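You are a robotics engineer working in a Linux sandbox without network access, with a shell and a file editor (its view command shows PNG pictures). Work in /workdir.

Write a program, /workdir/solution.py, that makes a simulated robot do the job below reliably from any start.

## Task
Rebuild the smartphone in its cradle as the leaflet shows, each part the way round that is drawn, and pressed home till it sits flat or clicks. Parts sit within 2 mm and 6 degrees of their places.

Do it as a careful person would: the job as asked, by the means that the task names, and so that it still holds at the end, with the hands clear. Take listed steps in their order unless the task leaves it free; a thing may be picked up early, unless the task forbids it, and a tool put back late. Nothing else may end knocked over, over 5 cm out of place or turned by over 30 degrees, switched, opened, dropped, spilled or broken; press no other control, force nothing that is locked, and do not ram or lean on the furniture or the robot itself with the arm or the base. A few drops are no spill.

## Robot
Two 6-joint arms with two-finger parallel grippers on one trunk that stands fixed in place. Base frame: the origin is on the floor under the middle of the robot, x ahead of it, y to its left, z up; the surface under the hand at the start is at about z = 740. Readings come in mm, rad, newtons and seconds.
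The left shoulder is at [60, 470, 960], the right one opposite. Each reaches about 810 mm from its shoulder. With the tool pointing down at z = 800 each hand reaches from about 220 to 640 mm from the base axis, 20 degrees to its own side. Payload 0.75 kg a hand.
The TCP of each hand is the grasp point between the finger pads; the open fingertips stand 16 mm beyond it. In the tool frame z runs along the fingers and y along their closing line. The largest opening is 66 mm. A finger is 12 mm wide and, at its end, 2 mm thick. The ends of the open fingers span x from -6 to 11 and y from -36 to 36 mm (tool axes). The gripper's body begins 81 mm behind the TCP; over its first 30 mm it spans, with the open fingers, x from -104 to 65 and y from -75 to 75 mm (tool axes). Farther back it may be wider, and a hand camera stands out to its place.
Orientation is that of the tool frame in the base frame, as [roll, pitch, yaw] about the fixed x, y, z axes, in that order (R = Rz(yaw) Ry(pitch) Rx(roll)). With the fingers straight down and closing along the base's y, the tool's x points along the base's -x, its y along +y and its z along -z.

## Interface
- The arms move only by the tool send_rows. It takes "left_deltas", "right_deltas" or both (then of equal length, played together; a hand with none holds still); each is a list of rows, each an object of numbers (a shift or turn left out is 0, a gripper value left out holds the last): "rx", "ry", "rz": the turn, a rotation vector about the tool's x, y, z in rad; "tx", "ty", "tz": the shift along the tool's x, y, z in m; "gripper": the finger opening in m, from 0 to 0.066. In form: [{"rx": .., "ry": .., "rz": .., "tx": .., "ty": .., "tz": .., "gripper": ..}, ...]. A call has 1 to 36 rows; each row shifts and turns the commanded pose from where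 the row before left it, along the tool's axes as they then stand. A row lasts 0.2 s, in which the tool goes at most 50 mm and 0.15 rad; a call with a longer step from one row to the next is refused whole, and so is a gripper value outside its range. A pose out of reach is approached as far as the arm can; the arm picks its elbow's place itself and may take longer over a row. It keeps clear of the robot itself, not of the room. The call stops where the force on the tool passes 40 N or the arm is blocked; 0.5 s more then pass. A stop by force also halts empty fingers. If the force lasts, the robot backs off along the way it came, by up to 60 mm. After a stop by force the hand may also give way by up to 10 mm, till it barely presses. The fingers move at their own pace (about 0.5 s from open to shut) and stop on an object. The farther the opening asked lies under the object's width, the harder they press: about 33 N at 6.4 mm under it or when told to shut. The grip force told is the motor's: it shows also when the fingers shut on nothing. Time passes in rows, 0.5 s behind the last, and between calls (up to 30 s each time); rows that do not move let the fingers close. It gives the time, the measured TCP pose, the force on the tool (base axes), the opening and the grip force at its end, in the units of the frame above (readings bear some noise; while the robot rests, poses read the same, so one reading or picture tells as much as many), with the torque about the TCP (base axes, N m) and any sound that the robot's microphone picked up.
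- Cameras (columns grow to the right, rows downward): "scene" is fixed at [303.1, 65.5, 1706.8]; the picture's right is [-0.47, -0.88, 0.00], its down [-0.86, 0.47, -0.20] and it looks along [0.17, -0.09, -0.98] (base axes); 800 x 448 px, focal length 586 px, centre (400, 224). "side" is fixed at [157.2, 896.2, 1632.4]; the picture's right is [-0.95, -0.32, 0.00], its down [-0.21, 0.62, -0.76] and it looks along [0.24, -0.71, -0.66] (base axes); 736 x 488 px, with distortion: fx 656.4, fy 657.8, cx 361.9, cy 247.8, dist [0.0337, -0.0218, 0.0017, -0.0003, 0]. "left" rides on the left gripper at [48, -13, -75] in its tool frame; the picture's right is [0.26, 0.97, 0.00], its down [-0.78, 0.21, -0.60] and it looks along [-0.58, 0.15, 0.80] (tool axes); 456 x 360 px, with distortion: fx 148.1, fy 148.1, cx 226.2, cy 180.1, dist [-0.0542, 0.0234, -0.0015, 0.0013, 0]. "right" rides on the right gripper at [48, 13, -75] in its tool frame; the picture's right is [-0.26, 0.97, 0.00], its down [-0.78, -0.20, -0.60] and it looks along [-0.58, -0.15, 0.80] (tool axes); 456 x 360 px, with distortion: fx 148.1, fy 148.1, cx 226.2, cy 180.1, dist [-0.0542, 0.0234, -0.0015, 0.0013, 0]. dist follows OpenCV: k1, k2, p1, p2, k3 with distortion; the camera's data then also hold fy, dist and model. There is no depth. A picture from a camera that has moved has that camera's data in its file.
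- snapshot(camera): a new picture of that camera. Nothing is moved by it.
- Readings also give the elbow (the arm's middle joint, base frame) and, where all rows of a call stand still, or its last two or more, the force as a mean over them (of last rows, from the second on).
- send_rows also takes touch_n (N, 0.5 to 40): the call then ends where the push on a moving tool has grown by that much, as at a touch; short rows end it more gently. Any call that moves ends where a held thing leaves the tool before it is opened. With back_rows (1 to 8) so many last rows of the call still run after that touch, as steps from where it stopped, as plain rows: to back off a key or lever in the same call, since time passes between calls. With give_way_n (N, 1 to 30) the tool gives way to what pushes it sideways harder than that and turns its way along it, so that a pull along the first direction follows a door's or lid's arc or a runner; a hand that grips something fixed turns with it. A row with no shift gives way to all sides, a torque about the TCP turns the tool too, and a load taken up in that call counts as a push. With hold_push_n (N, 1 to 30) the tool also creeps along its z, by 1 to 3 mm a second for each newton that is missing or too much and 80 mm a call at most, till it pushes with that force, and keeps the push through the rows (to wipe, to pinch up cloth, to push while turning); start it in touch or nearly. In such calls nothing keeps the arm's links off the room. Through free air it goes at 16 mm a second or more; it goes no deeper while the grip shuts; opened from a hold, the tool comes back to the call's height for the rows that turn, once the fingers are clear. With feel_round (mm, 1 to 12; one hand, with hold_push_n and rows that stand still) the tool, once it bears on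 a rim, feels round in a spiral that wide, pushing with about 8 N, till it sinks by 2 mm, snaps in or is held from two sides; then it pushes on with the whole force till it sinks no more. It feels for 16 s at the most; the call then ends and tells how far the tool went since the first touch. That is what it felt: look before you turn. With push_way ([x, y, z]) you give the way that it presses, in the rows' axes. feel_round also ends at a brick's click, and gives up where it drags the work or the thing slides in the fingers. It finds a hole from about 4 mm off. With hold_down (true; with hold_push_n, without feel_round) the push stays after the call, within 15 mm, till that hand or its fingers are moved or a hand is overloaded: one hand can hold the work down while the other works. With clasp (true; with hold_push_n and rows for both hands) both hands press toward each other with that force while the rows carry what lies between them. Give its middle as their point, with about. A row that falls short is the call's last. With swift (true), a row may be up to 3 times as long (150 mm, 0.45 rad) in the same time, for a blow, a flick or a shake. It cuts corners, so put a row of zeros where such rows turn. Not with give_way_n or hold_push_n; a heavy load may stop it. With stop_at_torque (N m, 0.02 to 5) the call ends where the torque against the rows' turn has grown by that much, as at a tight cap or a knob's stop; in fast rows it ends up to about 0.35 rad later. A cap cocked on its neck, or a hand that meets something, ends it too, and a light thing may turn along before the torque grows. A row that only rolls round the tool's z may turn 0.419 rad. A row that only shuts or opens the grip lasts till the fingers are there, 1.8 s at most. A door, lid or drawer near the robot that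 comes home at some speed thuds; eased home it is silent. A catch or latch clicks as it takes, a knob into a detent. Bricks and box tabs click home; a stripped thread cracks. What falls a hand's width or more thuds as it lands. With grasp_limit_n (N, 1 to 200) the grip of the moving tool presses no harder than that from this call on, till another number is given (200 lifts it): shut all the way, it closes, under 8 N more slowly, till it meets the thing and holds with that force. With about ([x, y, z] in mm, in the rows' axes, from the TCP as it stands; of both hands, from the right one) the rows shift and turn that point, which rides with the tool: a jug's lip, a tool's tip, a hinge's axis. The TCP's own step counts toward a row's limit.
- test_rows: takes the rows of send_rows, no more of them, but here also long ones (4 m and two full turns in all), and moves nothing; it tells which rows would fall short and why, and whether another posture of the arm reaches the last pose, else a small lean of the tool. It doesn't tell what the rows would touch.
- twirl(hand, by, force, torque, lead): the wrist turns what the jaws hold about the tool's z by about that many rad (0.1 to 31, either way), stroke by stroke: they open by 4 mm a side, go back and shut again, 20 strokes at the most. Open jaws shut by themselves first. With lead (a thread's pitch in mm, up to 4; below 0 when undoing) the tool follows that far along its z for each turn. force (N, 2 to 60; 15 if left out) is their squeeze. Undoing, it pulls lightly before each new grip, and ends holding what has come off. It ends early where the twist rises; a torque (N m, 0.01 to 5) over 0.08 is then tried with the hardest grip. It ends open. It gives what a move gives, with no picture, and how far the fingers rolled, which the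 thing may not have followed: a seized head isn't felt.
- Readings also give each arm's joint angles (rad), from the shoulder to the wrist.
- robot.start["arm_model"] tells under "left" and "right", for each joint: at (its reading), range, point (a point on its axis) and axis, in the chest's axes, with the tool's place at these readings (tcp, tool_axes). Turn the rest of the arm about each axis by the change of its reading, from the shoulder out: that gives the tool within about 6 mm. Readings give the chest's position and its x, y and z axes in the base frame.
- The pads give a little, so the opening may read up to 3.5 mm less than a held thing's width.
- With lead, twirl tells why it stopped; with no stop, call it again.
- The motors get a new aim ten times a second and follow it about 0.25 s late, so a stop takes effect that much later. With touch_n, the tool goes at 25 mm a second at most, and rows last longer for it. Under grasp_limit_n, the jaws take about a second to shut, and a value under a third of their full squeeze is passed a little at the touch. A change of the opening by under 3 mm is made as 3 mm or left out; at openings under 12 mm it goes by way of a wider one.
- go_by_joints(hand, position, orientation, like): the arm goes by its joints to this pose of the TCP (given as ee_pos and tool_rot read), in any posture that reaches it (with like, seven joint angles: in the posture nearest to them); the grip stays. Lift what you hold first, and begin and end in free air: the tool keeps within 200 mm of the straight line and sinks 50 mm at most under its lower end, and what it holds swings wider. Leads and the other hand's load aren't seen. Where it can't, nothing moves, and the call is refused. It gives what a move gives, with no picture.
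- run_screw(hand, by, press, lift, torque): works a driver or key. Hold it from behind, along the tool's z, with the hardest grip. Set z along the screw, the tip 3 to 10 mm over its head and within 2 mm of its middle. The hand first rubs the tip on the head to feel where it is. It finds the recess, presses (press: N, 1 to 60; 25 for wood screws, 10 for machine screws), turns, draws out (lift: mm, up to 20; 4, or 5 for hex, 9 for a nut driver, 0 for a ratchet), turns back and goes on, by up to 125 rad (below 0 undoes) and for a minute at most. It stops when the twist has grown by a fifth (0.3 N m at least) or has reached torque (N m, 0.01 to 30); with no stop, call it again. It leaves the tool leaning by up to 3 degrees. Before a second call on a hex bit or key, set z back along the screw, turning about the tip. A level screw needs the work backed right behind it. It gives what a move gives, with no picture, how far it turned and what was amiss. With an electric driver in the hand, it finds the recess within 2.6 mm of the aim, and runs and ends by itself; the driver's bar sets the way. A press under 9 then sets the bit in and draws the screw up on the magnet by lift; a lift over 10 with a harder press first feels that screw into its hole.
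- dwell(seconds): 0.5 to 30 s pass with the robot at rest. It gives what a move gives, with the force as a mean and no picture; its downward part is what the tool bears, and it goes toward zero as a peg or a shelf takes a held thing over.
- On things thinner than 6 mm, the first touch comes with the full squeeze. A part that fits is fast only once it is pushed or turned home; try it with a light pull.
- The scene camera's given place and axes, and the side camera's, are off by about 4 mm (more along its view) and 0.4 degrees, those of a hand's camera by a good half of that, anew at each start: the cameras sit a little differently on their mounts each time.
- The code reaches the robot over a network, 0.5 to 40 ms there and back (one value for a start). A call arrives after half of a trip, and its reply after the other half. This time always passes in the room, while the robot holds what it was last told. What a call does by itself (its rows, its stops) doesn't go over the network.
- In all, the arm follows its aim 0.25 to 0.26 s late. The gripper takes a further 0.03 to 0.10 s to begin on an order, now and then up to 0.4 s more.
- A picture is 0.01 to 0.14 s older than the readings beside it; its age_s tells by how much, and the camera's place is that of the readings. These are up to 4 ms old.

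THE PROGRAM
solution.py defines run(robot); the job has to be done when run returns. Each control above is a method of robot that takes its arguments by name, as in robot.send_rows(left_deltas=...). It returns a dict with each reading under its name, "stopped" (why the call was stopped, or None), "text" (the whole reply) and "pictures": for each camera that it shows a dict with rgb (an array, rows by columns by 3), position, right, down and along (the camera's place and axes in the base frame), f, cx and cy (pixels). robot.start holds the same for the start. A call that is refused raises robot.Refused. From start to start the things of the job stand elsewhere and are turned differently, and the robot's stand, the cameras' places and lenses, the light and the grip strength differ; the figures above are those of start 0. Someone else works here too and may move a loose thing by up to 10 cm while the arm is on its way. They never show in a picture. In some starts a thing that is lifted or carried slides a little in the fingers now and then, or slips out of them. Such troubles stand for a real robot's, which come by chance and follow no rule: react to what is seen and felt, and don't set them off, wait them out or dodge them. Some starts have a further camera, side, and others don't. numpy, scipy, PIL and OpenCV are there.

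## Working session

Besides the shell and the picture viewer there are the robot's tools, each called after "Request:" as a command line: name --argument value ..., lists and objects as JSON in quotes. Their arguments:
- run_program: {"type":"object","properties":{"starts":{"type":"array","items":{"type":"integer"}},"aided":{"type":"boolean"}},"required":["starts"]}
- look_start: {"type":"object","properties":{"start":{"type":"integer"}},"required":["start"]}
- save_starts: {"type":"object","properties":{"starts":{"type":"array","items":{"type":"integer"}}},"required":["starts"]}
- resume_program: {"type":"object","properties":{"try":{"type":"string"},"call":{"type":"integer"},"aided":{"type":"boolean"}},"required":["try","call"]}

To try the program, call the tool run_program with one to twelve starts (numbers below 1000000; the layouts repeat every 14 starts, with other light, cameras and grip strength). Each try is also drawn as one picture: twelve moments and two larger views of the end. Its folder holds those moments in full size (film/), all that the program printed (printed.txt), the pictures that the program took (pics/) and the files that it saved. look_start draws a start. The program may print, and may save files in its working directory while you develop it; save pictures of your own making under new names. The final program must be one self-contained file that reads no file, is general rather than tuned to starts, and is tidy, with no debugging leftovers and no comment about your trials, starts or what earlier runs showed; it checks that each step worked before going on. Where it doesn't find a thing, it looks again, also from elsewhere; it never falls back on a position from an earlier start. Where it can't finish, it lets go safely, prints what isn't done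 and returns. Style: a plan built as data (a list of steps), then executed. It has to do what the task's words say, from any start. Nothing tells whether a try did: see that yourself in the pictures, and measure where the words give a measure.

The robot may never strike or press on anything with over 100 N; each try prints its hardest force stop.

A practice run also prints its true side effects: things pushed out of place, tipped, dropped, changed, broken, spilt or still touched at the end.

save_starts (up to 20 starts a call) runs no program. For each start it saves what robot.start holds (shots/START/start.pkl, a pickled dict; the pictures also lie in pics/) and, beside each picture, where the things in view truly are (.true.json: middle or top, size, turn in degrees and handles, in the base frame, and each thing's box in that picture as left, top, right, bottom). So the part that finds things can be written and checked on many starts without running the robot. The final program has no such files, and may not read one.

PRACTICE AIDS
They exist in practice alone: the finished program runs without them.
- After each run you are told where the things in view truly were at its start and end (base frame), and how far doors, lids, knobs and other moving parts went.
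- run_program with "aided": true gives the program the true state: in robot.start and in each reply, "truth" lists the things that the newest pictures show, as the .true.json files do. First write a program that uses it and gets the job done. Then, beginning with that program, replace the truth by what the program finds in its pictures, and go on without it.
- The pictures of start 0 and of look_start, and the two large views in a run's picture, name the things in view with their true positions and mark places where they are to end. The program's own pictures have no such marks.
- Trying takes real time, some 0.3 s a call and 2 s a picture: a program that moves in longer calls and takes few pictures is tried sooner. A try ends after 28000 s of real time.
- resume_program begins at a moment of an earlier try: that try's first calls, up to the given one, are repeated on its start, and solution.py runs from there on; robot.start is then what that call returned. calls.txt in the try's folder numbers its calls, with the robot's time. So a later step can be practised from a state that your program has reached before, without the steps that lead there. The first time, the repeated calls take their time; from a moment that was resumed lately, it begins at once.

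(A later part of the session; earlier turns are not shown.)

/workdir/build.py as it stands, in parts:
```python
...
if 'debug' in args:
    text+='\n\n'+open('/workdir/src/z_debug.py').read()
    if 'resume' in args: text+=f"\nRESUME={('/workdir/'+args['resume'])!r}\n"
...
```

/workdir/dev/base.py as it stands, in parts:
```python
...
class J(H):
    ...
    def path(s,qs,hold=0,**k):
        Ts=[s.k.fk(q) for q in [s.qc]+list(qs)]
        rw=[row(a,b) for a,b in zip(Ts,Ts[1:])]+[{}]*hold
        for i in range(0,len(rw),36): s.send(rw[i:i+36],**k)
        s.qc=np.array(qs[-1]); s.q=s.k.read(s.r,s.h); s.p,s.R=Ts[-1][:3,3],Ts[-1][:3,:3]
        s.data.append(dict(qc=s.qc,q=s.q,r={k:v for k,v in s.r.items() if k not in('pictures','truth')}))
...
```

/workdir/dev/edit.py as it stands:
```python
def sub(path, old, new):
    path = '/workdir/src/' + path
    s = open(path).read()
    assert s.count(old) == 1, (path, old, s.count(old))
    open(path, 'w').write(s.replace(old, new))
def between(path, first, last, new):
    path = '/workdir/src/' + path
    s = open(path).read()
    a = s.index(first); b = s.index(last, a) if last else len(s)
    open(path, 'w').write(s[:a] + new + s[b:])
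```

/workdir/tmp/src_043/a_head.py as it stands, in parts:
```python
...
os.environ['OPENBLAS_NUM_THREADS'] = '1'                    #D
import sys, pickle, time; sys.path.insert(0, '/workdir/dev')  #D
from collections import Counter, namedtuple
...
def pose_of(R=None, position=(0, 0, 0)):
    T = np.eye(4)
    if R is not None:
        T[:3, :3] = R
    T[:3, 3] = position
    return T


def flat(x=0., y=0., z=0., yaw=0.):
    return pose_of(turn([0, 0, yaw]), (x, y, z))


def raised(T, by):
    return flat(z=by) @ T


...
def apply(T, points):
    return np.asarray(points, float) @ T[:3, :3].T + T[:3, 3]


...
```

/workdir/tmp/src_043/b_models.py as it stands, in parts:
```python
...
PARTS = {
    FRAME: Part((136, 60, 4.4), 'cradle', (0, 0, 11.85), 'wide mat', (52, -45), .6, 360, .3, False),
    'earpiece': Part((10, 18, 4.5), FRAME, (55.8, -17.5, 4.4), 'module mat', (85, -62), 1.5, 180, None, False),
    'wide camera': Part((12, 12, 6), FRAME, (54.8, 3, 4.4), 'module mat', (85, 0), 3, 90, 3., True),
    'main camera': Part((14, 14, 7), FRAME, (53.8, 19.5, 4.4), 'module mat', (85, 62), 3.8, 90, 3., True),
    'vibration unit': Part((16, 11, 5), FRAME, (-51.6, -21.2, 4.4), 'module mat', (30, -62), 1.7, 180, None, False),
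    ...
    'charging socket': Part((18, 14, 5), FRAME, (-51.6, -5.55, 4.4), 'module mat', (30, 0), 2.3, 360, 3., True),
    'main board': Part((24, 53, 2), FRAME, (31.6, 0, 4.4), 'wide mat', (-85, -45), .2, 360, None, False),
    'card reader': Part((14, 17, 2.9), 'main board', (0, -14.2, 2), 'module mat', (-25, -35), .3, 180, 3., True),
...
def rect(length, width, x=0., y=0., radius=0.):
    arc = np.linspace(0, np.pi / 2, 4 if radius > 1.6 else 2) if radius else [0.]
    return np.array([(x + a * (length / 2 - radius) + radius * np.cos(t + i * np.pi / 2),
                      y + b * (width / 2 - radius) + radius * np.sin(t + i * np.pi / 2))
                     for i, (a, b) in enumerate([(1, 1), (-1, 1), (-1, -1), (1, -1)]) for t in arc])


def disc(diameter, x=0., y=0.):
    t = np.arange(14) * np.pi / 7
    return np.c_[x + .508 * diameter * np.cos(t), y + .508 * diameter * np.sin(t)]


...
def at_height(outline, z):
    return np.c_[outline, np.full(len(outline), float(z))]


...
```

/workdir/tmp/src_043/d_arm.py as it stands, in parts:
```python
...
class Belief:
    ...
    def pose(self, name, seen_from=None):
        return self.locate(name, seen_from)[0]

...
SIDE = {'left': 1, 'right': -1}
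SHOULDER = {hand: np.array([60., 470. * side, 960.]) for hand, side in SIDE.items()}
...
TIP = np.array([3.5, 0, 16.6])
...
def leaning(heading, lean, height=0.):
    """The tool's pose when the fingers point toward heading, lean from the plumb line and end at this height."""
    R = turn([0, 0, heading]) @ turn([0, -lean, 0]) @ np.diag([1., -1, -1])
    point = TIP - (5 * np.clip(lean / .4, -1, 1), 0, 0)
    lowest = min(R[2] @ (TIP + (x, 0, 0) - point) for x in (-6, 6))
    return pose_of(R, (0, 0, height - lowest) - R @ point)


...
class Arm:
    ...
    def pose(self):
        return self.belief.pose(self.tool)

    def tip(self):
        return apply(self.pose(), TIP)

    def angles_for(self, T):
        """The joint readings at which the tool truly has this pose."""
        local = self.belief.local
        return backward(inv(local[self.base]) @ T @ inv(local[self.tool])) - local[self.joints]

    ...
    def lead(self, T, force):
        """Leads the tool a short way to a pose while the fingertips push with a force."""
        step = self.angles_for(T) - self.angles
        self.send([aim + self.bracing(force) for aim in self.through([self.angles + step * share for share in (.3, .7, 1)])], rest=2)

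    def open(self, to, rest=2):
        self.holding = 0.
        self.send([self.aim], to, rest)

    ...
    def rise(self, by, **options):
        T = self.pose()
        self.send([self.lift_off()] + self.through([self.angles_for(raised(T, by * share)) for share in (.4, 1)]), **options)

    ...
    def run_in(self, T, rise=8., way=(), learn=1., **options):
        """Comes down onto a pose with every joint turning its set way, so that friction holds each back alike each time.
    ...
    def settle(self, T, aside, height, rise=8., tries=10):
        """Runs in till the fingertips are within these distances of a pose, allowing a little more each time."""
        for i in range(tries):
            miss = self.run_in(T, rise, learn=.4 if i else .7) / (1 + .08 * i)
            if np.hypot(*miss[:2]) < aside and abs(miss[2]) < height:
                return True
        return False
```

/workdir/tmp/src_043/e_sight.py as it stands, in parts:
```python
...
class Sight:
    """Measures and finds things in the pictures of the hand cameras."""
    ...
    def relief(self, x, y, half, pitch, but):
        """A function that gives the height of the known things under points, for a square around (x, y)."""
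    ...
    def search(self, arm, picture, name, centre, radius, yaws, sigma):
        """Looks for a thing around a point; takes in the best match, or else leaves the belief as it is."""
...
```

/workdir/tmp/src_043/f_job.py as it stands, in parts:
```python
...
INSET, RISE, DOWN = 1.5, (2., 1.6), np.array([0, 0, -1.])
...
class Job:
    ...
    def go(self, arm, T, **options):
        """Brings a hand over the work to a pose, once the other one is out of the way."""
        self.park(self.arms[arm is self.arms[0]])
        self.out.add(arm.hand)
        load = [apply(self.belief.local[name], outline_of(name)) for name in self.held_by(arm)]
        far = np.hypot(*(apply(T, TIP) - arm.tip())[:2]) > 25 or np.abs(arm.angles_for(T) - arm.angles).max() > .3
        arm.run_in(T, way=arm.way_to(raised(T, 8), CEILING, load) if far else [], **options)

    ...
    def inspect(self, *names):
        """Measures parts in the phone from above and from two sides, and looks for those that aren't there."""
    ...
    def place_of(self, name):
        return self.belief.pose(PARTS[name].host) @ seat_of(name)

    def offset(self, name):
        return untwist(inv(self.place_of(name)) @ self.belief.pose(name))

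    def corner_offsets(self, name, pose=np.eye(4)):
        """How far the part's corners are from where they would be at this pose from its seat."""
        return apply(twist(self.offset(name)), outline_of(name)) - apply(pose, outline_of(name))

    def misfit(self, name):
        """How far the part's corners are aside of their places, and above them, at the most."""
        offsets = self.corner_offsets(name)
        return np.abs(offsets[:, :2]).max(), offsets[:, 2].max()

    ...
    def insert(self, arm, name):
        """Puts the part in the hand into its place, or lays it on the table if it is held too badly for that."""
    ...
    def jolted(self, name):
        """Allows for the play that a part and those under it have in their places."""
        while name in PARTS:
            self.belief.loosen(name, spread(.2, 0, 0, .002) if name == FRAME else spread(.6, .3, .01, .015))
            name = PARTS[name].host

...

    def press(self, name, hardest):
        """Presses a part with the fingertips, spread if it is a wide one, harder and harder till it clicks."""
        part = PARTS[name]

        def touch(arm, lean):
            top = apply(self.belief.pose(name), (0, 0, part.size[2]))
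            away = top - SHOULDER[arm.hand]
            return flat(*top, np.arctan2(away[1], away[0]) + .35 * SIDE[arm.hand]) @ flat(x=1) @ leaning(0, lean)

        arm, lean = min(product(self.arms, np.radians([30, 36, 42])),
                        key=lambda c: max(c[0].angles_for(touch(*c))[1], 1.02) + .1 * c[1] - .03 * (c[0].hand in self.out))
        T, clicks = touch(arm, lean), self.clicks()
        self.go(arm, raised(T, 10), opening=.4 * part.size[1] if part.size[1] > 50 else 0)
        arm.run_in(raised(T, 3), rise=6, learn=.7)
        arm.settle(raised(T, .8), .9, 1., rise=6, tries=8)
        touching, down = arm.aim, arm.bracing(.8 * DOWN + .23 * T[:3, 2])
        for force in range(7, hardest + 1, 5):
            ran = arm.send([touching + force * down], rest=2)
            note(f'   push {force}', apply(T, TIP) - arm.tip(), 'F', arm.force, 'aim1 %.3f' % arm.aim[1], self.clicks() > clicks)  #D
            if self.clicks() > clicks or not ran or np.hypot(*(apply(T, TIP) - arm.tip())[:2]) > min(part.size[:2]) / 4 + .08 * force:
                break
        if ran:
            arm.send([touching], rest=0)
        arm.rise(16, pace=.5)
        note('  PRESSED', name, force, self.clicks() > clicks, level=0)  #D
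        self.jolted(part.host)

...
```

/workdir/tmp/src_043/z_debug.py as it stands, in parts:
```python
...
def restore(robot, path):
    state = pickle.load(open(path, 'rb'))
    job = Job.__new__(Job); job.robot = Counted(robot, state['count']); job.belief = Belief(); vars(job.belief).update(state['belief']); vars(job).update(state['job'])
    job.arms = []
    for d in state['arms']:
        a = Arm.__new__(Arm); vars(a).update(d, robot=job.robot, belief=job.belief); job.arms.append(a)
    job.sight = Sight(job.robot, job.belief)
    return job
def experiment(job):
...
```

```bash
cd /workdir; python3 tmp/sum.py 043_start{18,20,24,26,27,15,19,21} | cut -c1-330
```

```text
== 043_start18
screen fr: l0/36t4 H2/0.0 (0.3,0.3) @39
earpiece: r0/28t10 D0.2 (0.2,0.4) @74
wide came: r0/36t16 H2/0.0 (0.5,1.2) P17+ (0.4,0.5) @116
main came: r0/28> l0/36t10 H0/0.0 (0.3,1.0) P12+ (0.5,0.1) @172
vibration: r0/28t0 D0.6 (0.6,0.3) @214
loudspeak: r0/28t0 D-0.3 (0.3,0.1) @245
charging : r0/28t0 H6/0.0 (0.2,1.6) P12+ (0.2,0.4) @290
main boar: l0/36t10 D-1.1 (1.5,1.8)[y-1 t3] END calls 331 pictures 82 cpu 33
== 043_start20
screen fr: l0/28t0 H1/0.0 (0.2,0.1) @43
earpiece: r0/28> l0/28t0 D-0.5 (0.2,0.0) @102
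wide came: r0/28> l0/36t0 H3/0.0 (0.2,1.3) P12+ (0.2,0.4) @175
main came: r0/28> l0/36t0 H2/0.0 (0.3,1.2) P7+ (0.2,-0.1) @233
vibration: r0/28t0 D0.9 D0.3 (1.2,1.8)[y-5 t12] l0/28t0 D-0.6 (0.6,-0.1) @318
loudspeak: r90/36t0 D-1.5 D-1.6 D0.5 (0.2,0.2) @380
charging : r90/36t0 H9/0.0 (0.5,1.4) P12+ (0.5,0.4) @440
main boar: l0/28t0 D-0.4 (0.5,0.5) @484
card read: r0/28> l0/36t0 H0/0.0 (0.4,1.6) P7+ (0.4,0.4) @548
chip shie: r0/28> l0/28t0 H3/0.0 (0.2,1.3) P7+ (0.3,0.0) @617
battery: l-90/28t0 D-0.8 <heard: pop']> (0.2,0.5) @662
 P17+ (0.8,-0.0) @682
speaker c: r0/36t4 H2/0.0 (0.6,1.2) P17+ (0.3,-0.2) @737
  ? mai (6.3,4.5) car (0.3,0.9) chi (0.7,1.5) l2/52> l0/28t0 D0.5 mai (0.9,-0.2) @800
 P17- (0.4,0.8) P17- (0.4,0.9) P22- (0.4,1.1) l0/36t0 H5/0.0 (0.3,2.0)[y6 t2] P17- (0.4,2.0) P17- (0.6,1.9) P22- (0.6,1.6) l-90/44t0 H2/0.0 (0.5,1.2)[y8 t2] P17- (0.7,1.3) P17- (0.7,1.2) P22- (0.9,1.3) l-90/44t0 H0/0.0 (0.4,0.9)[y12 t14] P17- (0.8,0.1) P17- (0.7,0.2) P22- (0.7,0.3) @1086
 P17- (0.9,0.7) P17- (0.6,0.5) P22- (0.8,0.3) @1134
board cov: r0/28> <stopped  (): the held thing left t> DROP@1146 found r0/28> MISS-55 r0/28> r0/28> l0/36t0 H2/0.0 (0.7,1.5)[y0 t1] <heard: pop']> P17- (0.7,1.5) <heard: pop']> P17- (0.7,1.4) <heard: pop']> P17- (0.6,1.2) l0/36t0 H3/0.0 (0.8,1.3)[y0 t1] <heard: pop']> P17- (1.2,1.3) <heard: pop']> P12- (1.3,1.5) <heard: pop']> P
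== 043_start24
screen fr: l0/28t0 H0/0.0 (0.4,0.2) @36
earpiece: r0/28> l0/28t0 D-0.1 (0.5,0.0) @84
wide came: r0/28> l0/36t0 H2/0.0 (0.3,1.3) P12+ (0.3,0.2) @146
main came: r0/28> l0/36t0 H4/0.0 (0.5,0.9) P12+ (0.4,0.1) @208
vibration: r0/28t0 D0.9 D0.6 (1.8,1.5)[y-6 t12] l0/28t0 D0.5 (0.3,-0.1) @289
loudspeak: r90/36t0 D0.4 (0.4,0.2) @324
charging : r90/36t0 H2/0.0 (0.3,1.4) P17+ (0.3,0.4) @367
main boar: l0/28t0 D-0.7 (0.4,0.3) @407
card read: r0/28> l0/36t0 H1/0.0 (0.3,1.4) P7+ (0.3,0.3) @461
chip shie: l-90/36t0 H2/0.0 (0.3,1.4) P12+ (0.4,0.1) @510
battery: l0/28t0 D-0.4 (0.3,0.8) @548
speaker c: r0/36t4 H2/0.0 (1.1,1.1) P17+ (0.8,-0.0) @597
board cov: l0/36t0 H1/0.0 (0.4,1.1) P17+ (0.3,0.1) @644
back cove: l-3/27t0 l180/28> l0/28t0 H6/0.0 (0.3,0.6) P22+ (0.7,-0.5) @721
 FINISHED END calls 722 pictures 181 cpu 71
== 043_start26
screen fr: l0/28t0 H0/0.0 (0.3,0.3) @36
earpiece: r0/28> l0/28t0 D-0.2 (0.4,0.3) @84
wide came: r0/28> l0/36t0 H1/0.0 (0.6,1.5) P12+ (0.3,0.2) @148
main came: r0/28> l0/36t0 H3/0.0 (0.2,1.0) P12+ (0.3,-0.0) @211
vibration: r0/28t0 D0.4 (0.2,0.1) @251
loudspeak: r90/36t0 D0.2 (0.2,0.3) @288
charging : r90/36t0 H4/0.0 (0.3,1.5) P12+ (0.4,0.4) @333
main boar: l0/28t0 D-6.0 D-8.0 D-5.9 SHIFT l0/28t0 D-0.6 (0.3,0.1) @436
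card read: r0/28> l0/36t0 H2/0.0 (0.4,1.7) P7+ (0.4,0.7) @496
chip shie: r0/28> l0/28t0 H2/0.0 (0.2,1.3) P12+ (0.3,0.0) @562
battery: l-90/28t0 D-8.6 D-0.3 (0.1,0.5) @617
speaker c: r0/36t4 SHIFT l0/28t0 H4/0.0 (0.5,1.3) P17+ (0.6,-0.3) @691
board cov: l0/36t0 H0/0.0 (0.3,1.3) P17+ (0.1,0.5) @738
  ? ear (1.7,0.6) END calls 750 pictures 177 cpu 69
== 043_start27
screen fr: l0/28t0 H0/0.0 (0.5,0.3) @36
earpiece: r0/28> l0/28t6 D0.6 (0.6,0.6) @89
wide came: r0/28> l0/36t0 H0/0.0 (0.5,1.1) P7+ (0.4,0.2) @144
main came: r0/28> l0/36t0 found l0/36t0 H2/0.0 (0.6,0.9) P12+ (0.4,0.0) @208
vibration: r0/28t0 D-1.0 (4.0,2.3)[y-14 t8] l0/28t0 D0.6 (0.2,0.1) @281
loudspeak: r90/36t0 D0.3 (0.1,0.4) @318
charging : r90/36t0 H0/0.0 (0.4,1.6) P17- (0.5,1.3) P12+ (0.4,0.4) @376
main boar: l0/36t0 D-0.2 (0.4,0.1) @416
card read: r0/28> l0/36t0 H0/0.0 (0.6,1.7) P7+ (0.5,0.4) @474
chip shie: r0/28> l0/28t0 H7/0.0 (3.2,0.8)[y-1 t2] l0/28t0 MISS8 l0/28t0 H1/0.0 (1.0,0.4)[y-7 t2] P12+ (0.5,-0.7) @594
  ? mai (5.7,2.0) l0/28t0 D-0.6 mai (0.2,0.1) @631
battery: l-90/28t0 D-0.3 (0.1,0.2) @665
speaker c: r0/36t6 SHIFT l0/28t0 H0/0.0 (0.3,0.9) P17+ (0.2,-0.4) @740
board cov: r0/28> l0/36t0 H0/0.0 (0.7,0.9) P17+ (0.7,0.2) @807
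back cove: l180/28> l0/28t0 H10/0.0 (0.7,-0.0) P17+ (0.7,-1.1) @890
 FINISHED END calls 891 pictures 211 cpu 83
== 043_start15
screen fr: l0/28t0 H1/0.0 (0.5,0.2) @40
earpiece: r0/28> l0/28t6 D0.4 (0.1,0.0) @95
wide came: r0/28> l0/36t0 H5/0.0 (0.5,1.2) P17+ (0.2,0.2) @158
main came: r0/28> l0/36t0 H1/0.0 (0.1,1.1) P12+ (0.1,0.1) @223
vibration: r0/28t0 D0.6 (0.2,0.1) @262
loudspeak: r90/36t0 D0.3 (0.4,0.5) @294
charging : r90/28t2 H5/0.0 (0.2,1.5) P12+ (0.3,0.4) @340
main boar: l0/28t0 D-0.1 (0.1,0.5) @376
card read: r0/28> l0/36t0 found l0/36t0 H1/0.0 (0.6,1.4) P7+ (0.4,0.5) @442
chip shie: r0/28> l0/28t0 H2/0.0 (0.4,1.3) P12+ (0.2,0.1) @513
battery: l0/28t0 D-0.2 (0.3,0.8) @550
speaker c: r0/36t6 H3/0.0 (0.7,1.0)s2 P17+ (0.6,0.2) @603
board cov: r0/28> l0/36t0 H2/0.0 (0.6,1.2) P17+ (0.2,0.2) @676
back cove: l0/28t0 H8/0.0 (0.4,0.4) P22+ (0.9,-1.1) @739
 FINISHED END calls 740 pictures 175 cpu 66
== 043_start19
screen fr: l0/28> r0/28t0 H0/0.0 (0.4,0.1) @53
earpiece: r0/28t0 D0.3 (0.1,0.2) @86
wide came: r0/36t0 H0/0.0 (0.2,1.3) P12+ (0.2,0.4) @123
main came: r0/36t4 H0/0.0 (0.3,0.9) P12+ (0.4,-0.1) @165
vibration: r0/28t0 D0.3 (0.3,0.1) @201
loudspeak: r0/28t0 D0.3 (0.4,0.1) @234
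charging : r0/28t0 H0/0.0 (0.6,1.3) P12+ (0.3,0.5) @275
main boar: l0/28> r0/28t0 D-0.1 (0.2,0.6) @333
card read: r0/28t0 H1/0.0 (0.8,1.4) P7+ (0.6,0.1) @371
chip shie: r0/36t0 H3/0.0 (1.2,1.3)[y-5 t0] r0/36t0 H1/0.0 (0.5,1.4) P12+ (0.3,0.4) @443
battery: l0/28> r0/28t0 found r0/28t0 D-0.3 (0.3,0.9) @505
speaker c: r0/28t0 H4/0.0 (0.8,0.9) P17+ (1.2,-0.5) @555
board cov: r0/36t0 H2/0.0 (1.5,1.5) P17+ (1.6,0.6) @605
back cove: l180/28> r0/28t0 H7/0.0 (0.6,0.3) P22+ (0.8,-0.7) @685
 FINISHED END calls 686 pictures 176 cpu 69
== 043_start21
screen fr: l0/28t0 H1/0.0 (0.2,0.4) @41
earpiece: r0/28> l0/28t0 D-0.6 (0.3,0.3) @95
wide came: r0/28> l0/36t0 H6/0.0 (0.3,1.0) P12+ (0.3,0.1) @161
main came: r0/28> l0/36t0 H1/0.0 (0.1,1.1) P12+ (0.3,0.1) @227
vibration: r0/28t0 D0.6 (0.6,0.3) @271
loudspeak: r90/36t0 D-0.3 (0.2,0.2) @309
charging : r90/36t0 H0/0.0 (0.4,1.3) P17- (0.8,1.4) P12+ (0.2,0.2) @366
main boar: l0/28t0 D-0.2 (0.3,0.1) @407
card read: r0/28> l0/28t2 H2/0.0 (0.2,1.7) P7+ (0.4,0.8) @472
chip shie: r0/28> l0/28t0 H3/0.0 (4.8,1.4)[y-1 t2] l0/28t0 H1/0.0 (0.4,1.1)[y-5 t2] P12+ (0.2,0.2) @578
  ? mai (5.4,2.0) l0/28t0 D-0.6 mai (0.3,0.5) @617
battery: l0/36t0 D-0.2 (0.1,0.7) @652
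speaker c: r0/36t4 H3/0.0 (1.0,1.0) P17+ (0.6,-0.1) @705
board cov: r0/28> l0/36t0 H4/0.0 (0.4,1.2) P17+ (0.3,0.0) @778
back cove: l0/28t0 H6/0.0 (0.4,0.5) P22+ (0.8,-1.0) @841
 FINISHED END calls 842 pictures 191 cpu 77
```

```bash
cd /workdir && cat > tmp/dr.py <<'E'
import sys,re,glob
name=sys.argv[1]
for f in sorted(sum((glob.glob(f'runs/{r}*/trace.txt') for r in sys.argv[2:]),[])):
    on=False; out=''
    for l in open(f):
        l=re.sub(r'\s+',' ',l.strip()).replace('[ ','[').replace(' ]',']')
        if l.startswith('LEG'):
            if out: print(out); out=''
            on=name in l and 'tilt' in l
            if on: m=re.search(r'(left|right).*heading (\S+) lean (\S+)',l); out=f"{f[5:8]}/{f[14:16]} {m[1][0]}{m[2]}/{m[3]}"
        elif on:
            if l.startswith('shut'): out+=' sh'+re.search(r'\[.*\]',l)[0]
            elif l.startswith('push'): out+=' p'+re.sub(r'(\.\d)\d',r'\1',re.search(r'\[.*?\]',l)[0])
            elif l.startswith('DRAWN'): out+=' D'+re.sub(r'(\.\d)\d',r'\1',l[l.index('corner')+7:l.index('worst')])+'\n       '
            elif l.startswith('HOVER'): out+=' H'+l[l.index('lift'):]
            elif l.startswith('room'): out+=' '+l
            elif l.startswith('INSPECT') and name in l: out+=' I'+re.sub(r'(\.\d)\d',r'\1',l[l.index('['):]); print(out); out=''; on=False
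    if out: print(out)
E
python3 tmp/dr.py vibration 037 043
```

```text
037/18 r0/28 sh[0.04 -0.63 0.04] p[-0.1 0.4 -2.4] p[-0.3 0.2 -2.3] p[-0.2 0.4 -2.3] D[0.6 0.8 -2.6] [139. -130. 12.] 
        p[-0.4 0.1 -1.2] p[-2.1 -2.5 -1.4] p[-4.4 -6.0 -1.8] D[-5.0 -5.9 -1.6] [133. -82. -39.] 
        p[0.4 1.0 -2.6] p[0.2 0.9 -2.9] p[0.3 1.0 -3.1] D[0.4 1.2 -3.1] [146. -133. -35.] 
        room 10
037/18 l0/28 sh[-0.57 -0.55 0.43] p[0.1 1.1 -1.5] p[-0.3 -0.3 -1.3] p[-0.1 -0.3 -1.7] D[0.0 0.8 -1.9] [-138. -95. 32.] 
        room 10 I[-0. 0.0 -0.3 -17.5 18. 1.9] misfit [0.0 -0.0]
037/20 r0/28 sh[-0.13 -0.16 -0.58] p[0.0 1.1 -3.0] p[-0.1 -0.2 -2.9] p[-0.0 0.1 -3.1] D[0.5 0.5 -2.7] [133. -104. 22.] 
        p[0.0 0.8 -2.7] p[-0.0 0.5 -2.8] p[-0.1 0.7 -2.8] D[0.5 0.7 -2.7] [137. -98. 15.] 
        p[0.8 0.5 -2.9] p[0.3 0.3 -3.0] p[-0.2 -0.1 -1.9] D[0.0 -0.0 -1.5] [128. -94. -6.] 
        room 10 I[0. -0.8 0.7 -111.7 8.1 -60.7] misfit [1.3 1.4]
037/20 l0/28 sh[-0.12 -0.76 -0.3] p[-0.7 0.4 -1.3] p[-0.9 0.2 -1.2] p[-1.0 0.3 -1.4] D[-0.2 0.2 -1.3] [-123. -91. 18.] 
        room 10 I[-0.0 -0.3 -0.2 -27.2 23.3 12.4] misfit [0.4 0.1]
037/21 r0/28 sh[0.02 0.39 0.61] p[0.5 0.2 -2.3] p[0.3 -0.1 -2.0] p[0.3 -0.2 -1.9] D[0.5 0.5 -1.7] [137. -114. -1.] 
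        room 10 I[0.1 0.0 -0.1 -26.3 7.4 7.8] misfit [0.1 0.0]
037/23 r90/36 sh[-0.91 0.3 0.07] p[-0.2 -0.1 -2.1] p[-0.4 -0.4 -2.4] p[-0.5 -0.2 -2.1] D[-0.2 0.0 -2.1] [78. -136. 10.] 
        room 10 I[0.3 -0.2 -0.0 -14.5 6.5 -1.6] misfit [0.3 0.0]
037/24 r0/28 sh[0.08 -0.41 -0.51] p[0.2 0.4 -3.0] p[0.0 -0. -2.8] p[0.1 -0.1 -2.9] D[0.6 0.4 -2.7] [110. -114. 13.] 
        room 10 I[0.0 -0.2 -0.5 -17.4 13.4 10.8] misfit [0.3 -0.3]
037/25 r0/28 sh[-0.36 -0.67 0.04] p[0.1 0.2 -2.8] p[-0.1 -0.0 -2.7] p[-0.2 -0.1 -2.7] D[0.4 0.6 -2.7] [122. -104. 2.] 
        room 10 I[0. -0.1 -0.0 -16.2 12.4 -5.4] misfit [0.1 0.1]
043/15 r0/28 sh[-0.95 -0.6 0.03] p[-0.0 1.7 -2.0] p[-0.1 -0.6 -2.2] p[-0.1 -0.6 -2.4] D[0.4 0.6 -2.4] [134. -94. -5.] 
        room 10 I[0.0 -0.1 -0.1 -16.2 20.8 9.6] misfit [0.2 0.1]
043/18 r0/28 sh[0.47 -0.29 0.34] p[0.4 0.5 -2.4] p[-0.6 0.2 -2.4] p[-0.6 0.4 -2.3] D[0.0 0.5 -2.1] [123. -106. -6.] 
        room 10 I[0.0 -0.4 -0.1 -46.3 24.4 25.3] misfit [0.6 0.3]
043/19 r0/28 sh[-0.44 -1.04 -0.11] p[-0.5 0.2 -2.3] p[-0.6 -0.2 -2.3] p[-0.8 -0.2 -2.3] D[0.0 0.3 -1.8] [122. -98. -7.] 
        room 10 I[0.2 0.1 -0.1 -27.7 11.0 17.3] misfit [0.3 0.1]
043/20 r0/28 sh[-0.59 0.38 -0.18] p[0.4 0.5 -2.5] p[0.0 -0.1 -2.5] p[0.0 -0.2 -2.4] D[0.4 0.7 -2.4] [131. -93. 7.] 
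        p[0.7 0.8 -2.6] p[0.3 0.1 -2.2] p[-0.1 -0.0 -2.0] D[-0.0 0.3 -1.4] [156. -79. -18.] 
        room 10 I[-0.1 -0.6 0.8 -136.7 29.2 -63.0] misfit [1.2 1.7]
043/20 l0/28 sh[0.16 0.5 0.56] p[0.7 2.1 -0.3] p[-1.0 -1.2 -0.3] p[-0.9 -1.0 -0.3] D[-0.5 -0.3 -0.6] [-141. -110. 7.] 
        room 10 I[-0.1 -0.4 -0.3 -8.1 15.6 19.5] misfit [0.6 -0.1]
043/21 r0/28 sh[-0.89 -0.43 -0.96] p[0.3 1.4 -1.0] p[-0.1 -0.8 -1.5] p[-0.2 -0.6 -1.2] D[0.5 -0.0 -1.2] [131. -103. 7.] 
        room 10 I[-0.1 -0.4 0.0 -14.6 24.6 21.7] misfit [0.5 0.3]
043/24 r0/28 sh[-0.08 0.05 -0.46] p[-0. 0.4 -2.8] p[-0.1 0.2 -2.9] p[-0.3 0.3 -3.1] D[0.6 0.6 -3.0] [123. -105. 13.] 
        p[0.2 0.0 -2.1] p[0.3 -0.1 -2.3] p[0.2 -0.6 -2.0] D[0.3 0.2 -2.0] [124. -117. -19.] 
        room 10 I[0.1 -1.2 0.7 -127.8 -10.0 -65.8] misfit [1.8 1.5]
043/24 l0/28 sh[-0.27 1.13 -0.14] p[0.8 0.6 -1.4] p[0.1 -0.4 -1.4] p[-0.2 -0.4 -1.4] D[-0.1 0.5 -1.6] [-130. -108. 26.] 
        room 10 I[-0.0 -0.1 -0.3 -22.6 11.8 19.0] misfit [0.2 -0.1]
043/26 r0/28 sh[0.31 -0.31 0.02] p[0.4 0.6 -2.9] p[0.1 -0.5 -2.6] p[0.0 -0.2 -2.6] D[0.4 0.3 -2.3] [132. -104. 4.] 
        room 10 I[-0.1 -0.1 -0.1 -15.9 20.4 6.7] misfit [0.2 0.1]
043/27 r0/28 sh[-0.86 0.72 0.02] p[-0.1 -0.2 -1.2] p[-0.0 -0.7 -1.2] p[-0.5 -1.4 -1.3] D[-0.9 -0.3 -0.9] [126. -90. -30.] 
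        room 10 I[-2.9 -1.2 1.0 -54.7 109.6 -163.1] misfit [3.9 2.2]
043/27 l0/28 sh[0.71 0.11 0.14] p[1.6 2.5 -0.8] p[-0.1 -0.4 -1.6] p[-0.2 -0.3 -1.8] D[0.4 0.6 -2.0] [-138. -114. 14.] 
        room 10 I[-0.0 -0.0 -0.2 -29.8 30.7 16.9] misfit [0.2 0.1]
```

```bash
cd /workdir; python3 tmp/dr.py earpiece 037 043 | sed -E 's/ sh\[[^]]*\]//; s/room [0-9.]+//' | tr -d '\n' | sed -E 's/ +/ /g; s/(0[34][0-9]\/)/\n\1/g' | sed -E 's/p\[[^]]*\] p\[[^]]*\] p/p/g'; echo; python3 tmp/dr.py loudsp 037 043 | sed -E 's/ sh\[[^]]*\]//; s/room [0-9.]+//' | tr -d '\n' | sed -E 's/ +/ /g; s/(0[34][0-9]\/)/\n\1/g' | sed -E 's/p\[[^]]*\] p\[[^]]*\] p/p/g'
```

```text
037/18 r0/28 p[-0.7 0.2 -2.4] D[-0.1 0.4 -2.3] [148. -194. 1.] I[-0.0 0.0 0.1 6.1 15.5 2.8] misfit [0.0 0.2]
037/20 l0/28 p[-0.8 -0.1 -0.8] D[-0.1 0.2 -0.7] [-109. -172. 9.] I[-0.0 0.0 -0.1 13.8 11.7 2.3] misfit [0.1 0.0]
037/21 l0/28 p[-0.1 0.6 -1.9] D[-0.0 0.8 -1.5] [-68. -189. 25.] p[-0.7 0.9 -1.5] D[-0.2 1.1 -1.2] [-77. -176. 12.] p[1.5 -8.2 -0.5] D[2.0 -9.5 -0.5] [-85. -151. 36.] 
037/21 l0/28 p[-0.2 0.1 -1.0] D[-0.1 0.4 -0.8] [-62. -182. 7.] I[-0.1 0.3 -0.0 28.2 36.5 23.4] misfit [0.4 0.3]
037/21 l-90/36 p[0.0 -0.2 -2.0] D[1. -0.2 -1.8] [-28. -216. -63.] 
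037/21 l0/28 p[-0.5 0.0 -1.5] D[-0.2 0.1 -1.2] [-68. -186. 7.] I[-0.2 -0.1 -0.1 15.8 52.0 7.2] misfit [0.2 0.2]
037/23 l0/28 p[-0.8 -0.2 -1.4] D[-0.0 0.1 -1.4] [-65. -187. 20.] I[0.0 0. -0.1 -2.8 8.3 -1.3] misfit [0.0 -0.1]
037/24 l0/28 p[-0.3 -0.6 -1.1] D[0.0 -0.2 -1.0] [-40. -192. -1.] I[-0.2 -0.0 -0.1 22.8 23.6 16.4] misfit [0.4 0.1]
037/25 l0/28 p[-0.8 -0.6 -1.4] D[-0.1 -0.0 -0.9] [-49. -179. 4.] I[-0.3 -0.0 -0.0 26.5 21.9 8.5] misfit [0.3 0.3]
043/15 l0/28 p[-0.7 -0.0 -1.3] D[0. 0.3 -1.1] [-79. -179. -3.] I[-0.1 0.1 -0.1 16.4 2.7 2.6] misfit [0.1 0.0]
043/18 r0/28 p[-0.8 0.4 -2.0] D[-0.1 0.2 -1.4] [146. -180. -8.] I[-0.1 -0.0 0.1 6. 47.7 1.0] misfit [0.1 0.4]
043/19 r0/28 p[-0.0 -0.1 -3.] D[0.0 0.2 -2.6] [58. -176. 1.] I[-0.0 -0.1 0.0 19.4 1.1 -4.6] misfit [0.1 0.2]
043/20 l0/28 p[-0.7 -0.7 -0.8] D[-0.0 -0.4 -0.6] [-60. -186. 2.] I[0.0 0.0 -0.1 11.5 7.4 9.6] misfit [0.1 0.0]
043/21 l0/28 p[-1.0 0.6 -1.9] D[-0.5 0.4 -0.4] [-59. -162. 31.] I[-0.1 0.1 -0.0 19.5 32.7 16.2] misfit [0.3 0.3]
043/24 l0/28 p[-0.3 -0.4 -1.2] D[-0.0 -0.1 -0.9] [-52. -190. 5.] I[-0.4 0. -0.1 4.8 28.3 3.5] misfit [0.4 0.0]
043/26 l0/28 p[-0.9 0.3 -1.6] D[-0.1 0.0 -1.4] [-53. -174. -1.] I[-0.2 0.2 0.0 7.0 49.4 9.9] misfit [0.3 0.3]
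043/27 l0/28 p[-0.5 -0.0 -0.8] D[-0.3 0.6 -0.6] [-93. -167. 17.] I[-0.3 0.2 -0.0 32.9 52.0 18.4] misfit [0.5 0.5]

037/18 r0/28 p[-0.1 -0.7 -0.9] D[-0.1 -0.0 -0.0] [36. -87. -29.] I[0.2 0.1 -0.0 -0.8 2.6 -7.1] misfit [0.3 0.]
037/20 r90/36 p[-0.3 -1.5 -0.7] D[-0.6 -2.4 0.0] [-20. -125. 2.] p[0. -0.1 -1.4] D[0.2 -0.1 -1.6] [18. -128. 6.] I[-0.3 -0.3 0. -19.9 12.6 -7.8] misfit [0.4 0.3]
037/21 r90/36 p[-0.1 0.0 -1.2] D[0.1 0.0 -1.3] [15. -130. 4.] I[-0.1 -0.1 0.1 -6.1 6.5 -11.2] misfit [0.3 0.2]
037/23 l0/28 p[-0.2 -0.9 -0.8] D[-0.2 -0.2 -0.3] [-36. -84. 33.] I[-0.0 -0.1 0.2 1.9 7.5 -1.6] misfit [0.1 0.3]
037/24 r90/36 p[0.2 -0.4 -1.7] D[0.5 -0.0 -2.0] [22. -139. 11.] I[-0.1 -0.1 0.2 6.7 1.8 -0.9] misfit [0.1 0.3]
037/25 r90/36 p[-0.1 -0.0 -1.4] D[0.3 0.0 -1.6] [21. -139. 9.] I[0.0 0.0 0.1 -0.4 4.7 -3.4] misfit [0.1 0.1]
043/15 r90/36 p[-0.1 -0.4 -1.8] D[0.3 0.2 -2.2] [29. -154. -1.] I[-0.3 0.1 0.2 8.9 8.5 -7.4] misfit [0.4 0.4]
043/18 r0/28 p[-0.0 0.0 -0.9] D[-0.0 -0.1 -0.2] [36. -112. -13.] I[-0.0 -0.1 0.0 6. -2.2 -14.5] misfit [0.3 0.1]
043/19 r0/28 p[-0.0 -0.1 -1.1] D[-0.1 0.0 -0.8] [35. -104. -19.] I[-0.2 0.1 -0. -8.6 6.8 -15.6] misfit [0.3 0.1]
043/20 r90/36 p[0.0 -1.1 -0.8] D[0.2 -1.5 0.1] [-8. -123. 13.] p[0.1 -0.4 -0.9] D[0.3 -1.6 0.0] [-23. -135. 7.] p[0.0 -0.6 -0.6] D[0.3 -0.1 -1.2] [17. -139. -4.] I[-0.1 0.0 0.0 -5.7 4.8 3.7] misfit [0.1 0.1]
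043/21 r90/36 p[-0.1 -0.4 -0.6] D[-0.0 -0.2 -0.7] [27. -108. 3.] I[0.0 0.1 0.1 3.8 -1. -11.2] misfit [0.2 0.1]
043/24 r90/36 p[0.2 -1.0 -1.8] D[0.1 -0.0 -1.8] [25. -130. -6.] I[-0.3 -0.1 0.1 2.3 -1.1 -0.8] misfit [0.3 0.1]
043/26 r90/36 p[-0.1 -0.1 -1.2] D[0.1 -0.0 -1.4] [37. -126. 1.] I[-0.1 -0.0 0.2 7.0 0.8 -0.4] misfit [0.1 0.3]
043/27 r90/36 p[-0.2 -1.3 -1.8] D[0.0 0.0 -2.0] [34. -124. -9.] I[-0.0 0. 0.2 12.7 2.5 -3.6] misfit [0.1 0.3]
```

```bash
cd /workdir && python3 tmp/dr.py 'main board' 043 | sed -E 's/room [0-9.]+//' | tr -d '\n' | sed -E 's/ +/ /g; s/(0[34][0-9]\/)/\n\1/g'; echo; python3 tmp/dr.py battery 043 | tr -d '\n' | sed -E 's/ +/ /g; s/(0[34][0-9]\/)/\n\1/g'
```

```text
043/15 l0/28 sh[-0.06 0.02 -0.03] p[1.1 0.9 -1.5] p[-0.5 -0.5 -1.3] p[-1.5 -0.4 -1.4] D[-0.1 -0.1 -0.4] [-6. -53. 1.] I[0.0 0.0 0.1 10.5 10.8 -3.5] misfit [0.1 0.5]
043/18 l0/36 sh[0.45 1.56 0.08] p[0.2 1.3 -0.6] p[-1.4 -0.5 -0.4] p[-1.8 -0.3 -0.5] D[-0.3 0.1 -0.2] [-150. -34. -19.] I[-0.8 -0.3 0.8 -8.5 58.0 -22.5] misfit [1.5 1.7]
043/19 r0/28 sh[0.45 0.53 0.41] p[-0.5 0.3 -2.2] p[-0.5 -0.5 -2.3] p[-1. -0.4 -2.1] D[-0.1 -0.0 -1.3] [13. -14. -1.] I[-0.0 -0.0 0.0 -13.0 16.6 -6.0] misfit [0.2 0.6]
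043/20 l0/28 sh[-0.9 1.85 -0.22] p[0.3 1.1 -2.2] p[-0.6 -0.6 -1.8] p[-0.9 -0.4 -1.7] D[0.1 -0.1 -1.2] [-29. -40. -9.] I[0.3 -0.0 -0.1 18.2 12.2 5.5] misfit [0.4 0.5]
043/20 l0/28 sh[-0.78 -1.02 0.38] p[0.9 0.2 -1.9] p[0.0 -0.5 -1.7] p[-1.1 -0.3 -1.4] D[0.4 -0.0 -0.5] [-7. 5. -19.] I[0.7 -0.1 -0.6 8.7 -21.0 -7.5] misfit [0.9 -0.1]
043/21 l0/28 sh[-1.26 0.72 -1.04] p[1.6 1.6 0.2] p[-0.3 -0.9 0.3] p[-1.2 -0.6 0.4] D[0.1 -0.2 -0.0] [-21. -56. -7.] I[0.0 0.1 -0.4 9.4 27.8 -9.0] misfit [0.3 0.1]
043/21 l0/28 sh[-0.04 1.51 -0.84] p[-0.1 1.3 -2.0] p[-1.6 -0.2 -1.9] p[-2.2 0.1 -1.9] D[0.2 0.1 -0.4] [-14. -12. -17.] I[0.3 -0.1 -0.1 16.2 18.4 0.3] misfit [0.3 0.5]
043/24 l0/28 sh[-1.45 1.93 0.07] p[0.1 1.3 -0.5] p[-0.5 -0.7 -1.4] p[-1.8 -0.4 -0.9] D[-0.1 -0.1 -0.4] [-23. -37. -12.] I[0.2 -0.1 -0.0 5.8 15.1 4.0] misfit [0.3 0.3]
043/26 l0/28 sh[1.21 0.44 1.04] p[1.3 1.2 0.5] p[-1.0 -1.6 1.0] p[-5.4 -4.1 0.2] D[-6.0 -3.4 1.0] [17. -29. 11.] p[0.1 1.9 0.1] p[-2.8 -3.8 -0.4] p[-6.5 -7.6 -1.] D[-7.0 -7.8 0.5] [12. 5. 8.] p[1.7 1.7 1.2] p[-0.9 -2.3 1.2] p[-5.3 -5.5 -1.2] D[-5.3 -5.7 -0.2] [5. -22. 8.] 
043/26 l0/28 sh[0.32 -0.74 0.04] p[0.8 1.1 -1.2] p[-0.0 -0.3 -1.4] p[-2.1 0.2 -0.9] D[-0.3 0.0 -0.6] [-13. -33. -7.] I[0.1 -0.0 -0.3 9.0 20.0 -4.8] misfit [0.2 0.1]
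043/27 l0/36 sh[-1.53 -0.22 0.21] p[-0.0 0.3 -1.8] p[-0.4 -0.6 -2.1] p[-0.8 -0.7 -1.9] D[-0.1 -0.1 -1.1] [1. -22. 2.] I[0.2 -0.3 -0.3 9.8 16.0 -3.8] misfit [0.3 0.0]
043/27 l0/28 sh[0.09 2.45 0.11] p[-0.0 0.9 -0.0] p[-1.2 -0.2 -0.3] p[-1.6 -0.0 -0.4] D[0.0 -0.0 -0.0] [-9. -14. -13.] I[0.1 -0.0 -0.1 5.1 13.0 -1.5] misfit [0.2 0.1]

043/15 l0/28 sh[-0.28 1.99 -0.44] p[0.1 1.3 -0.8] p[-0.3 -0.7 -0.9] p[-0.3 -0.8 -0.7] D[-0.1 -0.1 -0.2] [-16. -8. -0.] room 10 I[-0.2 0.1 0.4 4.4 6.6 -2.0] misfit [0.2 0.7]
043/19 r0/28
043/19 r0/28 sh[-0.69 -0.81 0.24] p[1.3 0.7 -0.0] p[0.1 -0.4 -0.6] p[-1.4 -0.4 -0.2] D[-0.3 -0.0 0.1] [12. 3. -2.] room 10 I[-0.1 0.0 0.4 -7.2 9.8 -4.6] misfit [0.2 0.9]
043/20 l-90/28 sh[-2.15 0.32 0.38] p[1.7 -0.2 -0.7] p[1.5 -0.6 -0.8] p[-1.1 -0.6 -0.5] D[-0.1 -0.1 0.2] [7. -40. 11.] room 3.5 I[0.0 -0.0 0.1 0.8 8.5 2.8] misfit [0.1 0.4]
043/21 l0/36 sh[-0.85 0.46 -0.57] p[0.5 2.6 -0.7] p[-0.1 -0.3 -0.7] p[-0.1 -0.1 -0.7] D[0.0 -0.2 -0.3] [-16. -12. -5.] room 10 I[-0.0 0.0 0.2 9.0 6.6 0.0] misfit [0.0 0.6]
043/24 l0/28 sh[-0.95 0.4 0.05] p[-0.2 2.4 -0.6] p[-0.7 -0.5 -0.6] p[-1.1 -0.7 -0.1] D[-0.2 -0.2 -0.1] [-19. -12. -3.] room 10 I[-0.2 0.1 0.5 0.3 9.5 -2.7] misfit [0.3 0.7]
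043/26 l-90/28 sh[-0.59 0.13 -0.32] p[2.0 -0.7 -0.7] p[2.2 -2.0 -1.0] p[1.7 -6.8 -0.0] D[2.6 -8.5 0.8] [34. -60. -14.] p[1.0 0.0 -0.5] p[0.9 -0.0 -0.8] p[-0.9 -0.4 -0.4] D[-0.3 -0.1 -0.2] [10. -50. 2.] room 3.5 I[0.0 0.1 0.1 9.6 3.7 0.4] misfit [0.1 0.5]
043/27 l-90/28 sh[-1.42 0.43 0.61] p[0.9 -0.3 -0.0] p[0.5 -0.3 -0.3] p[-0.2 -0.3 -0.4] D[0.1 -0.2 -0.4] [-3. -52. -7.] room 3.5 I[0.0 -0.0 0.0 2.9 4.3 1.3] misfit [0.1 0.2]
```

```bash
cd /workdir && cat > tmp/ed.py <<'E'
import sys; sys.path.insert(0,'/workdir/dev')
from edit import *
between('f_job.py','''    def press(self, name, hardest):''','''        touching, down =''','''    def point_at(self, spot, opening):
        """Brings the fingertips of the arm that gets there best just over a spot; returns that arm and its pose at the touch."""
        def touch(arm, lean):
            away = spot - SHOULDER[arm.hand]
            return flat(*spot, np.arctan2(away[1], away[0]) + .35 * SIDE[arm.hand]) @ flat(x=1) @ leaning(0, lean)

        arm, lean = min(product(self.arms, np.radians([30, 36, 42])),
                        key=lambda c: max(c[0].angles_for(touch(*c))[1], 1.02) + .1 * c[1] - .03 * (c[0].hand in self.out))
        T = touch(arm, lean)
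        self.go(arm, raised(T, 10), opening=opening)
        arm.run_in(raised(T, 3), rise=6, learn=.7)
        arm.settle(raised(T, .8), .9, 1., rise=6, tries=8)
        return arm, T

    def nudge(self, name):
        """Slides a part that lies a little off into its place, with the fingertips on its top."""
        length, width, height = PARTS[name].size
        errors = np.square(self.corner_offsets(name)[:, :2]).sum(1)
        handle = np.r_[errors @ rect(length - 6, width - 6) / errors.sum(), height]
        spot, goal = apply(self.belief.pose(name), handle), apply(self.place_of(name), handle)
        spot[2] = self.sight.relief(*spot[:2], 6, .5, ())(spot + at_height(disc(4), 0)).max()
        distance = np.hypot(*(goal - spot)[:2])
        way = np.r_[(goal - spot)[:2], 0] / distance
        arm, T = self.point_at(spot, 0)
        arm.lead(raised(arm.pose(), min(T[2, 3] - arm.pose()[2, 3], 0) - .5), 3 * DOWN)
        start = arm.tip()
        arm.lead(pose_of(None, way * (distance + .5)) @ arm.pose(), 3 * DOWN + 1.5 * way)
        note('  NUDGED', name, arm.hand, 'handle', handle[:2], 'at', start - apply(T, TIP), 'wanted', way * distance, 'went', arm.tip() - start, level=0)  #D
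        arm.rise(16, pace=.5)
        self.jolted(PARTS[name].host)

    def press(self, name, hardest):
        """Presses a part with the fingertips, spread if it is a wide one, harder and harder till it clicks."""
        part, clicks = PARTS[name], self.clicks()
        arm, T = self.point_at(apply(self.belief.pose(name), (0, 0, part.size[2])), .4 * part.size[1] * (part.size[1] > 50))
''')
sub('b_models.py',"(-85, -45), .2, 360","(-85, -45), .4, 360")
sub('z_debug.py','''    job.sight = Sight(job.robot, job.belief)
''','''    job.sight = Sight(job.robot, job.belief)
''')
E
python3 tmp/ed.py; cat > tmp/e_nudge.py <<'E'
def experiment(job):
    for name in NAMES:
        job.inspect(name)
        for i in range(4):
            a,h=job.misfit(name)
            note('state',name,job.offset(name)*(1,1,1,1e3,1e3,1e3),np.array([a,h]),level=-1)
            if a<.9 and (h<1 or PARTS[name].clicks): break
            job.nudge(name); job.inspect(name)
VERBOSE=-1
_note=note
def note(*a,level=1):
    _note(*a,level=-1 if 'NUDGED' in str(a[0]) else level)
E
grep -E "^CK" runs/043_start18/trace.txt | tail -1; grep -E "^CK" runs/043_start26/trace.txt | tail -2;  grep -E "^CK.*placed (vib|chip)" runs/043_start2[147]/trace.txt | cut -c1-120
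(cat tmp/e_nudge.py; echo "NAMES=['main board']") > tmp/e.py; python3 build.py debug resume=runs/043_start18/ck_331.pkl exp=tmp/e.py
```

```text
CK 331 placed main board t=515 truth [571.0, -5.0, 765.0] yaw -91.0 tilt 3 [762.0, 768.0]
CK 738 done board cover t=1195 truth [572.0, 45.0, 768.0] yaw -90.0 tilt 0 [768.0, 769.0]
CK 744 done battery t=1203 truth [529.0, 45.0, 765.0] yaw -90.0 tilt 0 [762.0, 767.0]
runs/043_start21/trace.txt:CK 271 placed vibration unit t=438 truth [488.0, 23.0, 765.0] yaw -90.0 tilt 0 [762.0, 767.0]
runs/043_start21/trace.txt:CK 533 placed chip shield t=869 truth [571.0, 56.0, 767.0] yaw -91.0 tilt 2 [765.0, 769.0]
runs/043_start21/trace.txt:CK 565 placed chip shield t=917 truth [570.0, 52.0, 768.0] yaw -95.0 tilt 2 [766.0, 770.0]
runs/043_start24/trace.txt:CK 258 placed vibration unit t=413 truth [488.0, 23.0, 766.0] yaw -96.0 tilt 12 [762.0, 770.0
runs/043_start24/trace.txt:CK 289 placed vibration unit t=456 truth [488.0, 24.0, 765.0] yaw -90.0 tilt 0 [762.0, 767.0]
runs/043_start24/trace.txt:CK 497 placed chip shield t=815 truth [572.0, 57.0, 767.0] yaw -90.0 tilt 0 [766.0, 769.0]
runs/043_start27/trace.txt:CK 249 placed vibration unit t=398 truth [485.0, 23.0, 766.0] yaw -104.0 tilt 8 [762.0, 770.0
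runs/043_start27/trace.txt:CK 281 placed vibration unit t=445 truth [488.0, 24.0, 765.0] yaw -90.0 tilt 0 [762.0, 767.0]
runs/043_start27/trace.txt:CK 532 placed chip shield t=860 truth [572.0, 56.0, 767.0] yaw -91.0 tilt 2 [765.0, 769.0]
runs/043_start27/trace.txt:CK 581 placed chip shield t=933 truth [573.0, 55.0, 768.0] yaw -97.0 tilt 2 [766.0, 770.0]
```

Request:
resume_program --try "043_start18" --call 331 --aided true

```text
start 18: the program ran to its end; ended at 615 s after 61 calls; force stops 0; side effects: none; picture: runs/044_start18/film.png
truly, at the start (base frame, mm): screen frame middle [570.0, 149.0, 756.0], turned -84.0 degrees; earpiece middle [553.0, -305.0, 755.0], turned -104.0 degrees; loudspeaker middle [530.0, -171.0, 756.0], turned -104.0 degrees; vibration unit middle [500.0, -292.0, 756.0], turned -104.0 degrees; main board middle [434.0, 136.0, 755.0], turned -84.0 degrees; flat battery pack middle [425.0, 226.0, 756.0], turned -84.0 degrees; main camera middle [583.0, -185.0, 756.0], turned -104.0 degrees; wide camera middle [568.0, -245.0, 756.0], turned -104.0 degrees; charging socket block middle [515.0, -232.0, 756.0], turned -104.0 degrees; chip shield middle [470.0, -184.0, 754.0], turned -104.0 degrees; card reader middle [453.0, -252.0, 754.0], turned -104.0 degrees; board cover middle [417.0, -161.0, 754.0], turned -104.0 degrees; speaker cover middle [395.0, -248.0, 754.0], turned -104.0 degrees; back cover middle [534.0, 320.0, 748.0], turned 64.0 degrees; module mat middle [486.0, -224.0, 746.0], turned -104.0 degrees; wide parts mat middle [514.0, 189.0, 746.0], turned -84.0 degrees
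truly, at the end (base frame, mm): screen frame middle [540.0, -5.0, 761.0], turned -90.0 degrees; earpiece middle [596.0, -22.0, 764.0], turned -90.0 degrees; loudspeaker middle [488.0, 11.0, 765.0], turned -90.0 degrees; vibration unit middle [488.0, -26.0, 765.0], turned -90.0 degrees; main board middle [572.0, -5.0, 764.0], turned -90.0 degrees; flat battery pack middle [425.0, 226.0, 756.0], turned -84.0 degrees; main camera middle [594.0, 15.0, 766.0], turned -92.0 degrees; wide camera middle [595.0, -2.0, 765.0], turned -91.0 degrees; charging socket block middle [488.0, -10.0, 765.0], turned -91.0 degrees; chip shield middle [470.0, -184.0, 754.0], turned -104.0 degrees; card reader middle [453.0, -252.0, 754.0], turned -104.0 degrees; board cover middle [417.0, -161.0, 754.0], turned -104.0 degrees; speaker cover middle [395.0, -248.0, 754.0], turned -104.0 degrees; back cover middle [534.0, 320.0, 748.0], turned 64.0 degrees; module mat middle [486.0, -224.0, 746.0], turned -104.0 degrees; leaflet middle [772.0, -34.0, 873.0], turned -89.0 degrees
state main board [ -0.91  -0.36   0.82  -7.66  56.3  -22.01] [1.51 1.71]
  NUDGED main board right handle [  1.52 -18.07] at [-0.88 -1.35 -0.71] wanted [1.19 0.37 0.  ] went [ 0.77 -0.52 -0.03]
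state main board [ -1.2   -0.01   0.98  -2.58  84.57 -20.19] [1.78 2.08]
  NUDGED main board right handle [  0.56 -16.8 ] at [-1.49 -0.55 -0.94] wanted [1.37 0.01 0.  ] went [ 4.61 -3.89 -0.1 ]
state main board [ -1.23  -0.01   1.01   2.9   87.56 -15.86] [1.7  2.11]
  NUDGED main board right handle [  0.64 -14.12] at [-1.05 -0.11 -0.68] wanted [1.28 0.03 0.  ] went [ 2.73 -3.05 -0.23]
state main board [ -1.25  -0.02   1.01   1.9   78.74 -20.6 ] [1.84 1.98]
  NUDGED main board right handle [  0.51 -16.66] at [-0.77 -2.12 -0.84] wanted [1.44 0.03 0.  ] went [ 3.94 -2.66 -0.27]
END calls 392 pictures 15 cpu 8
```

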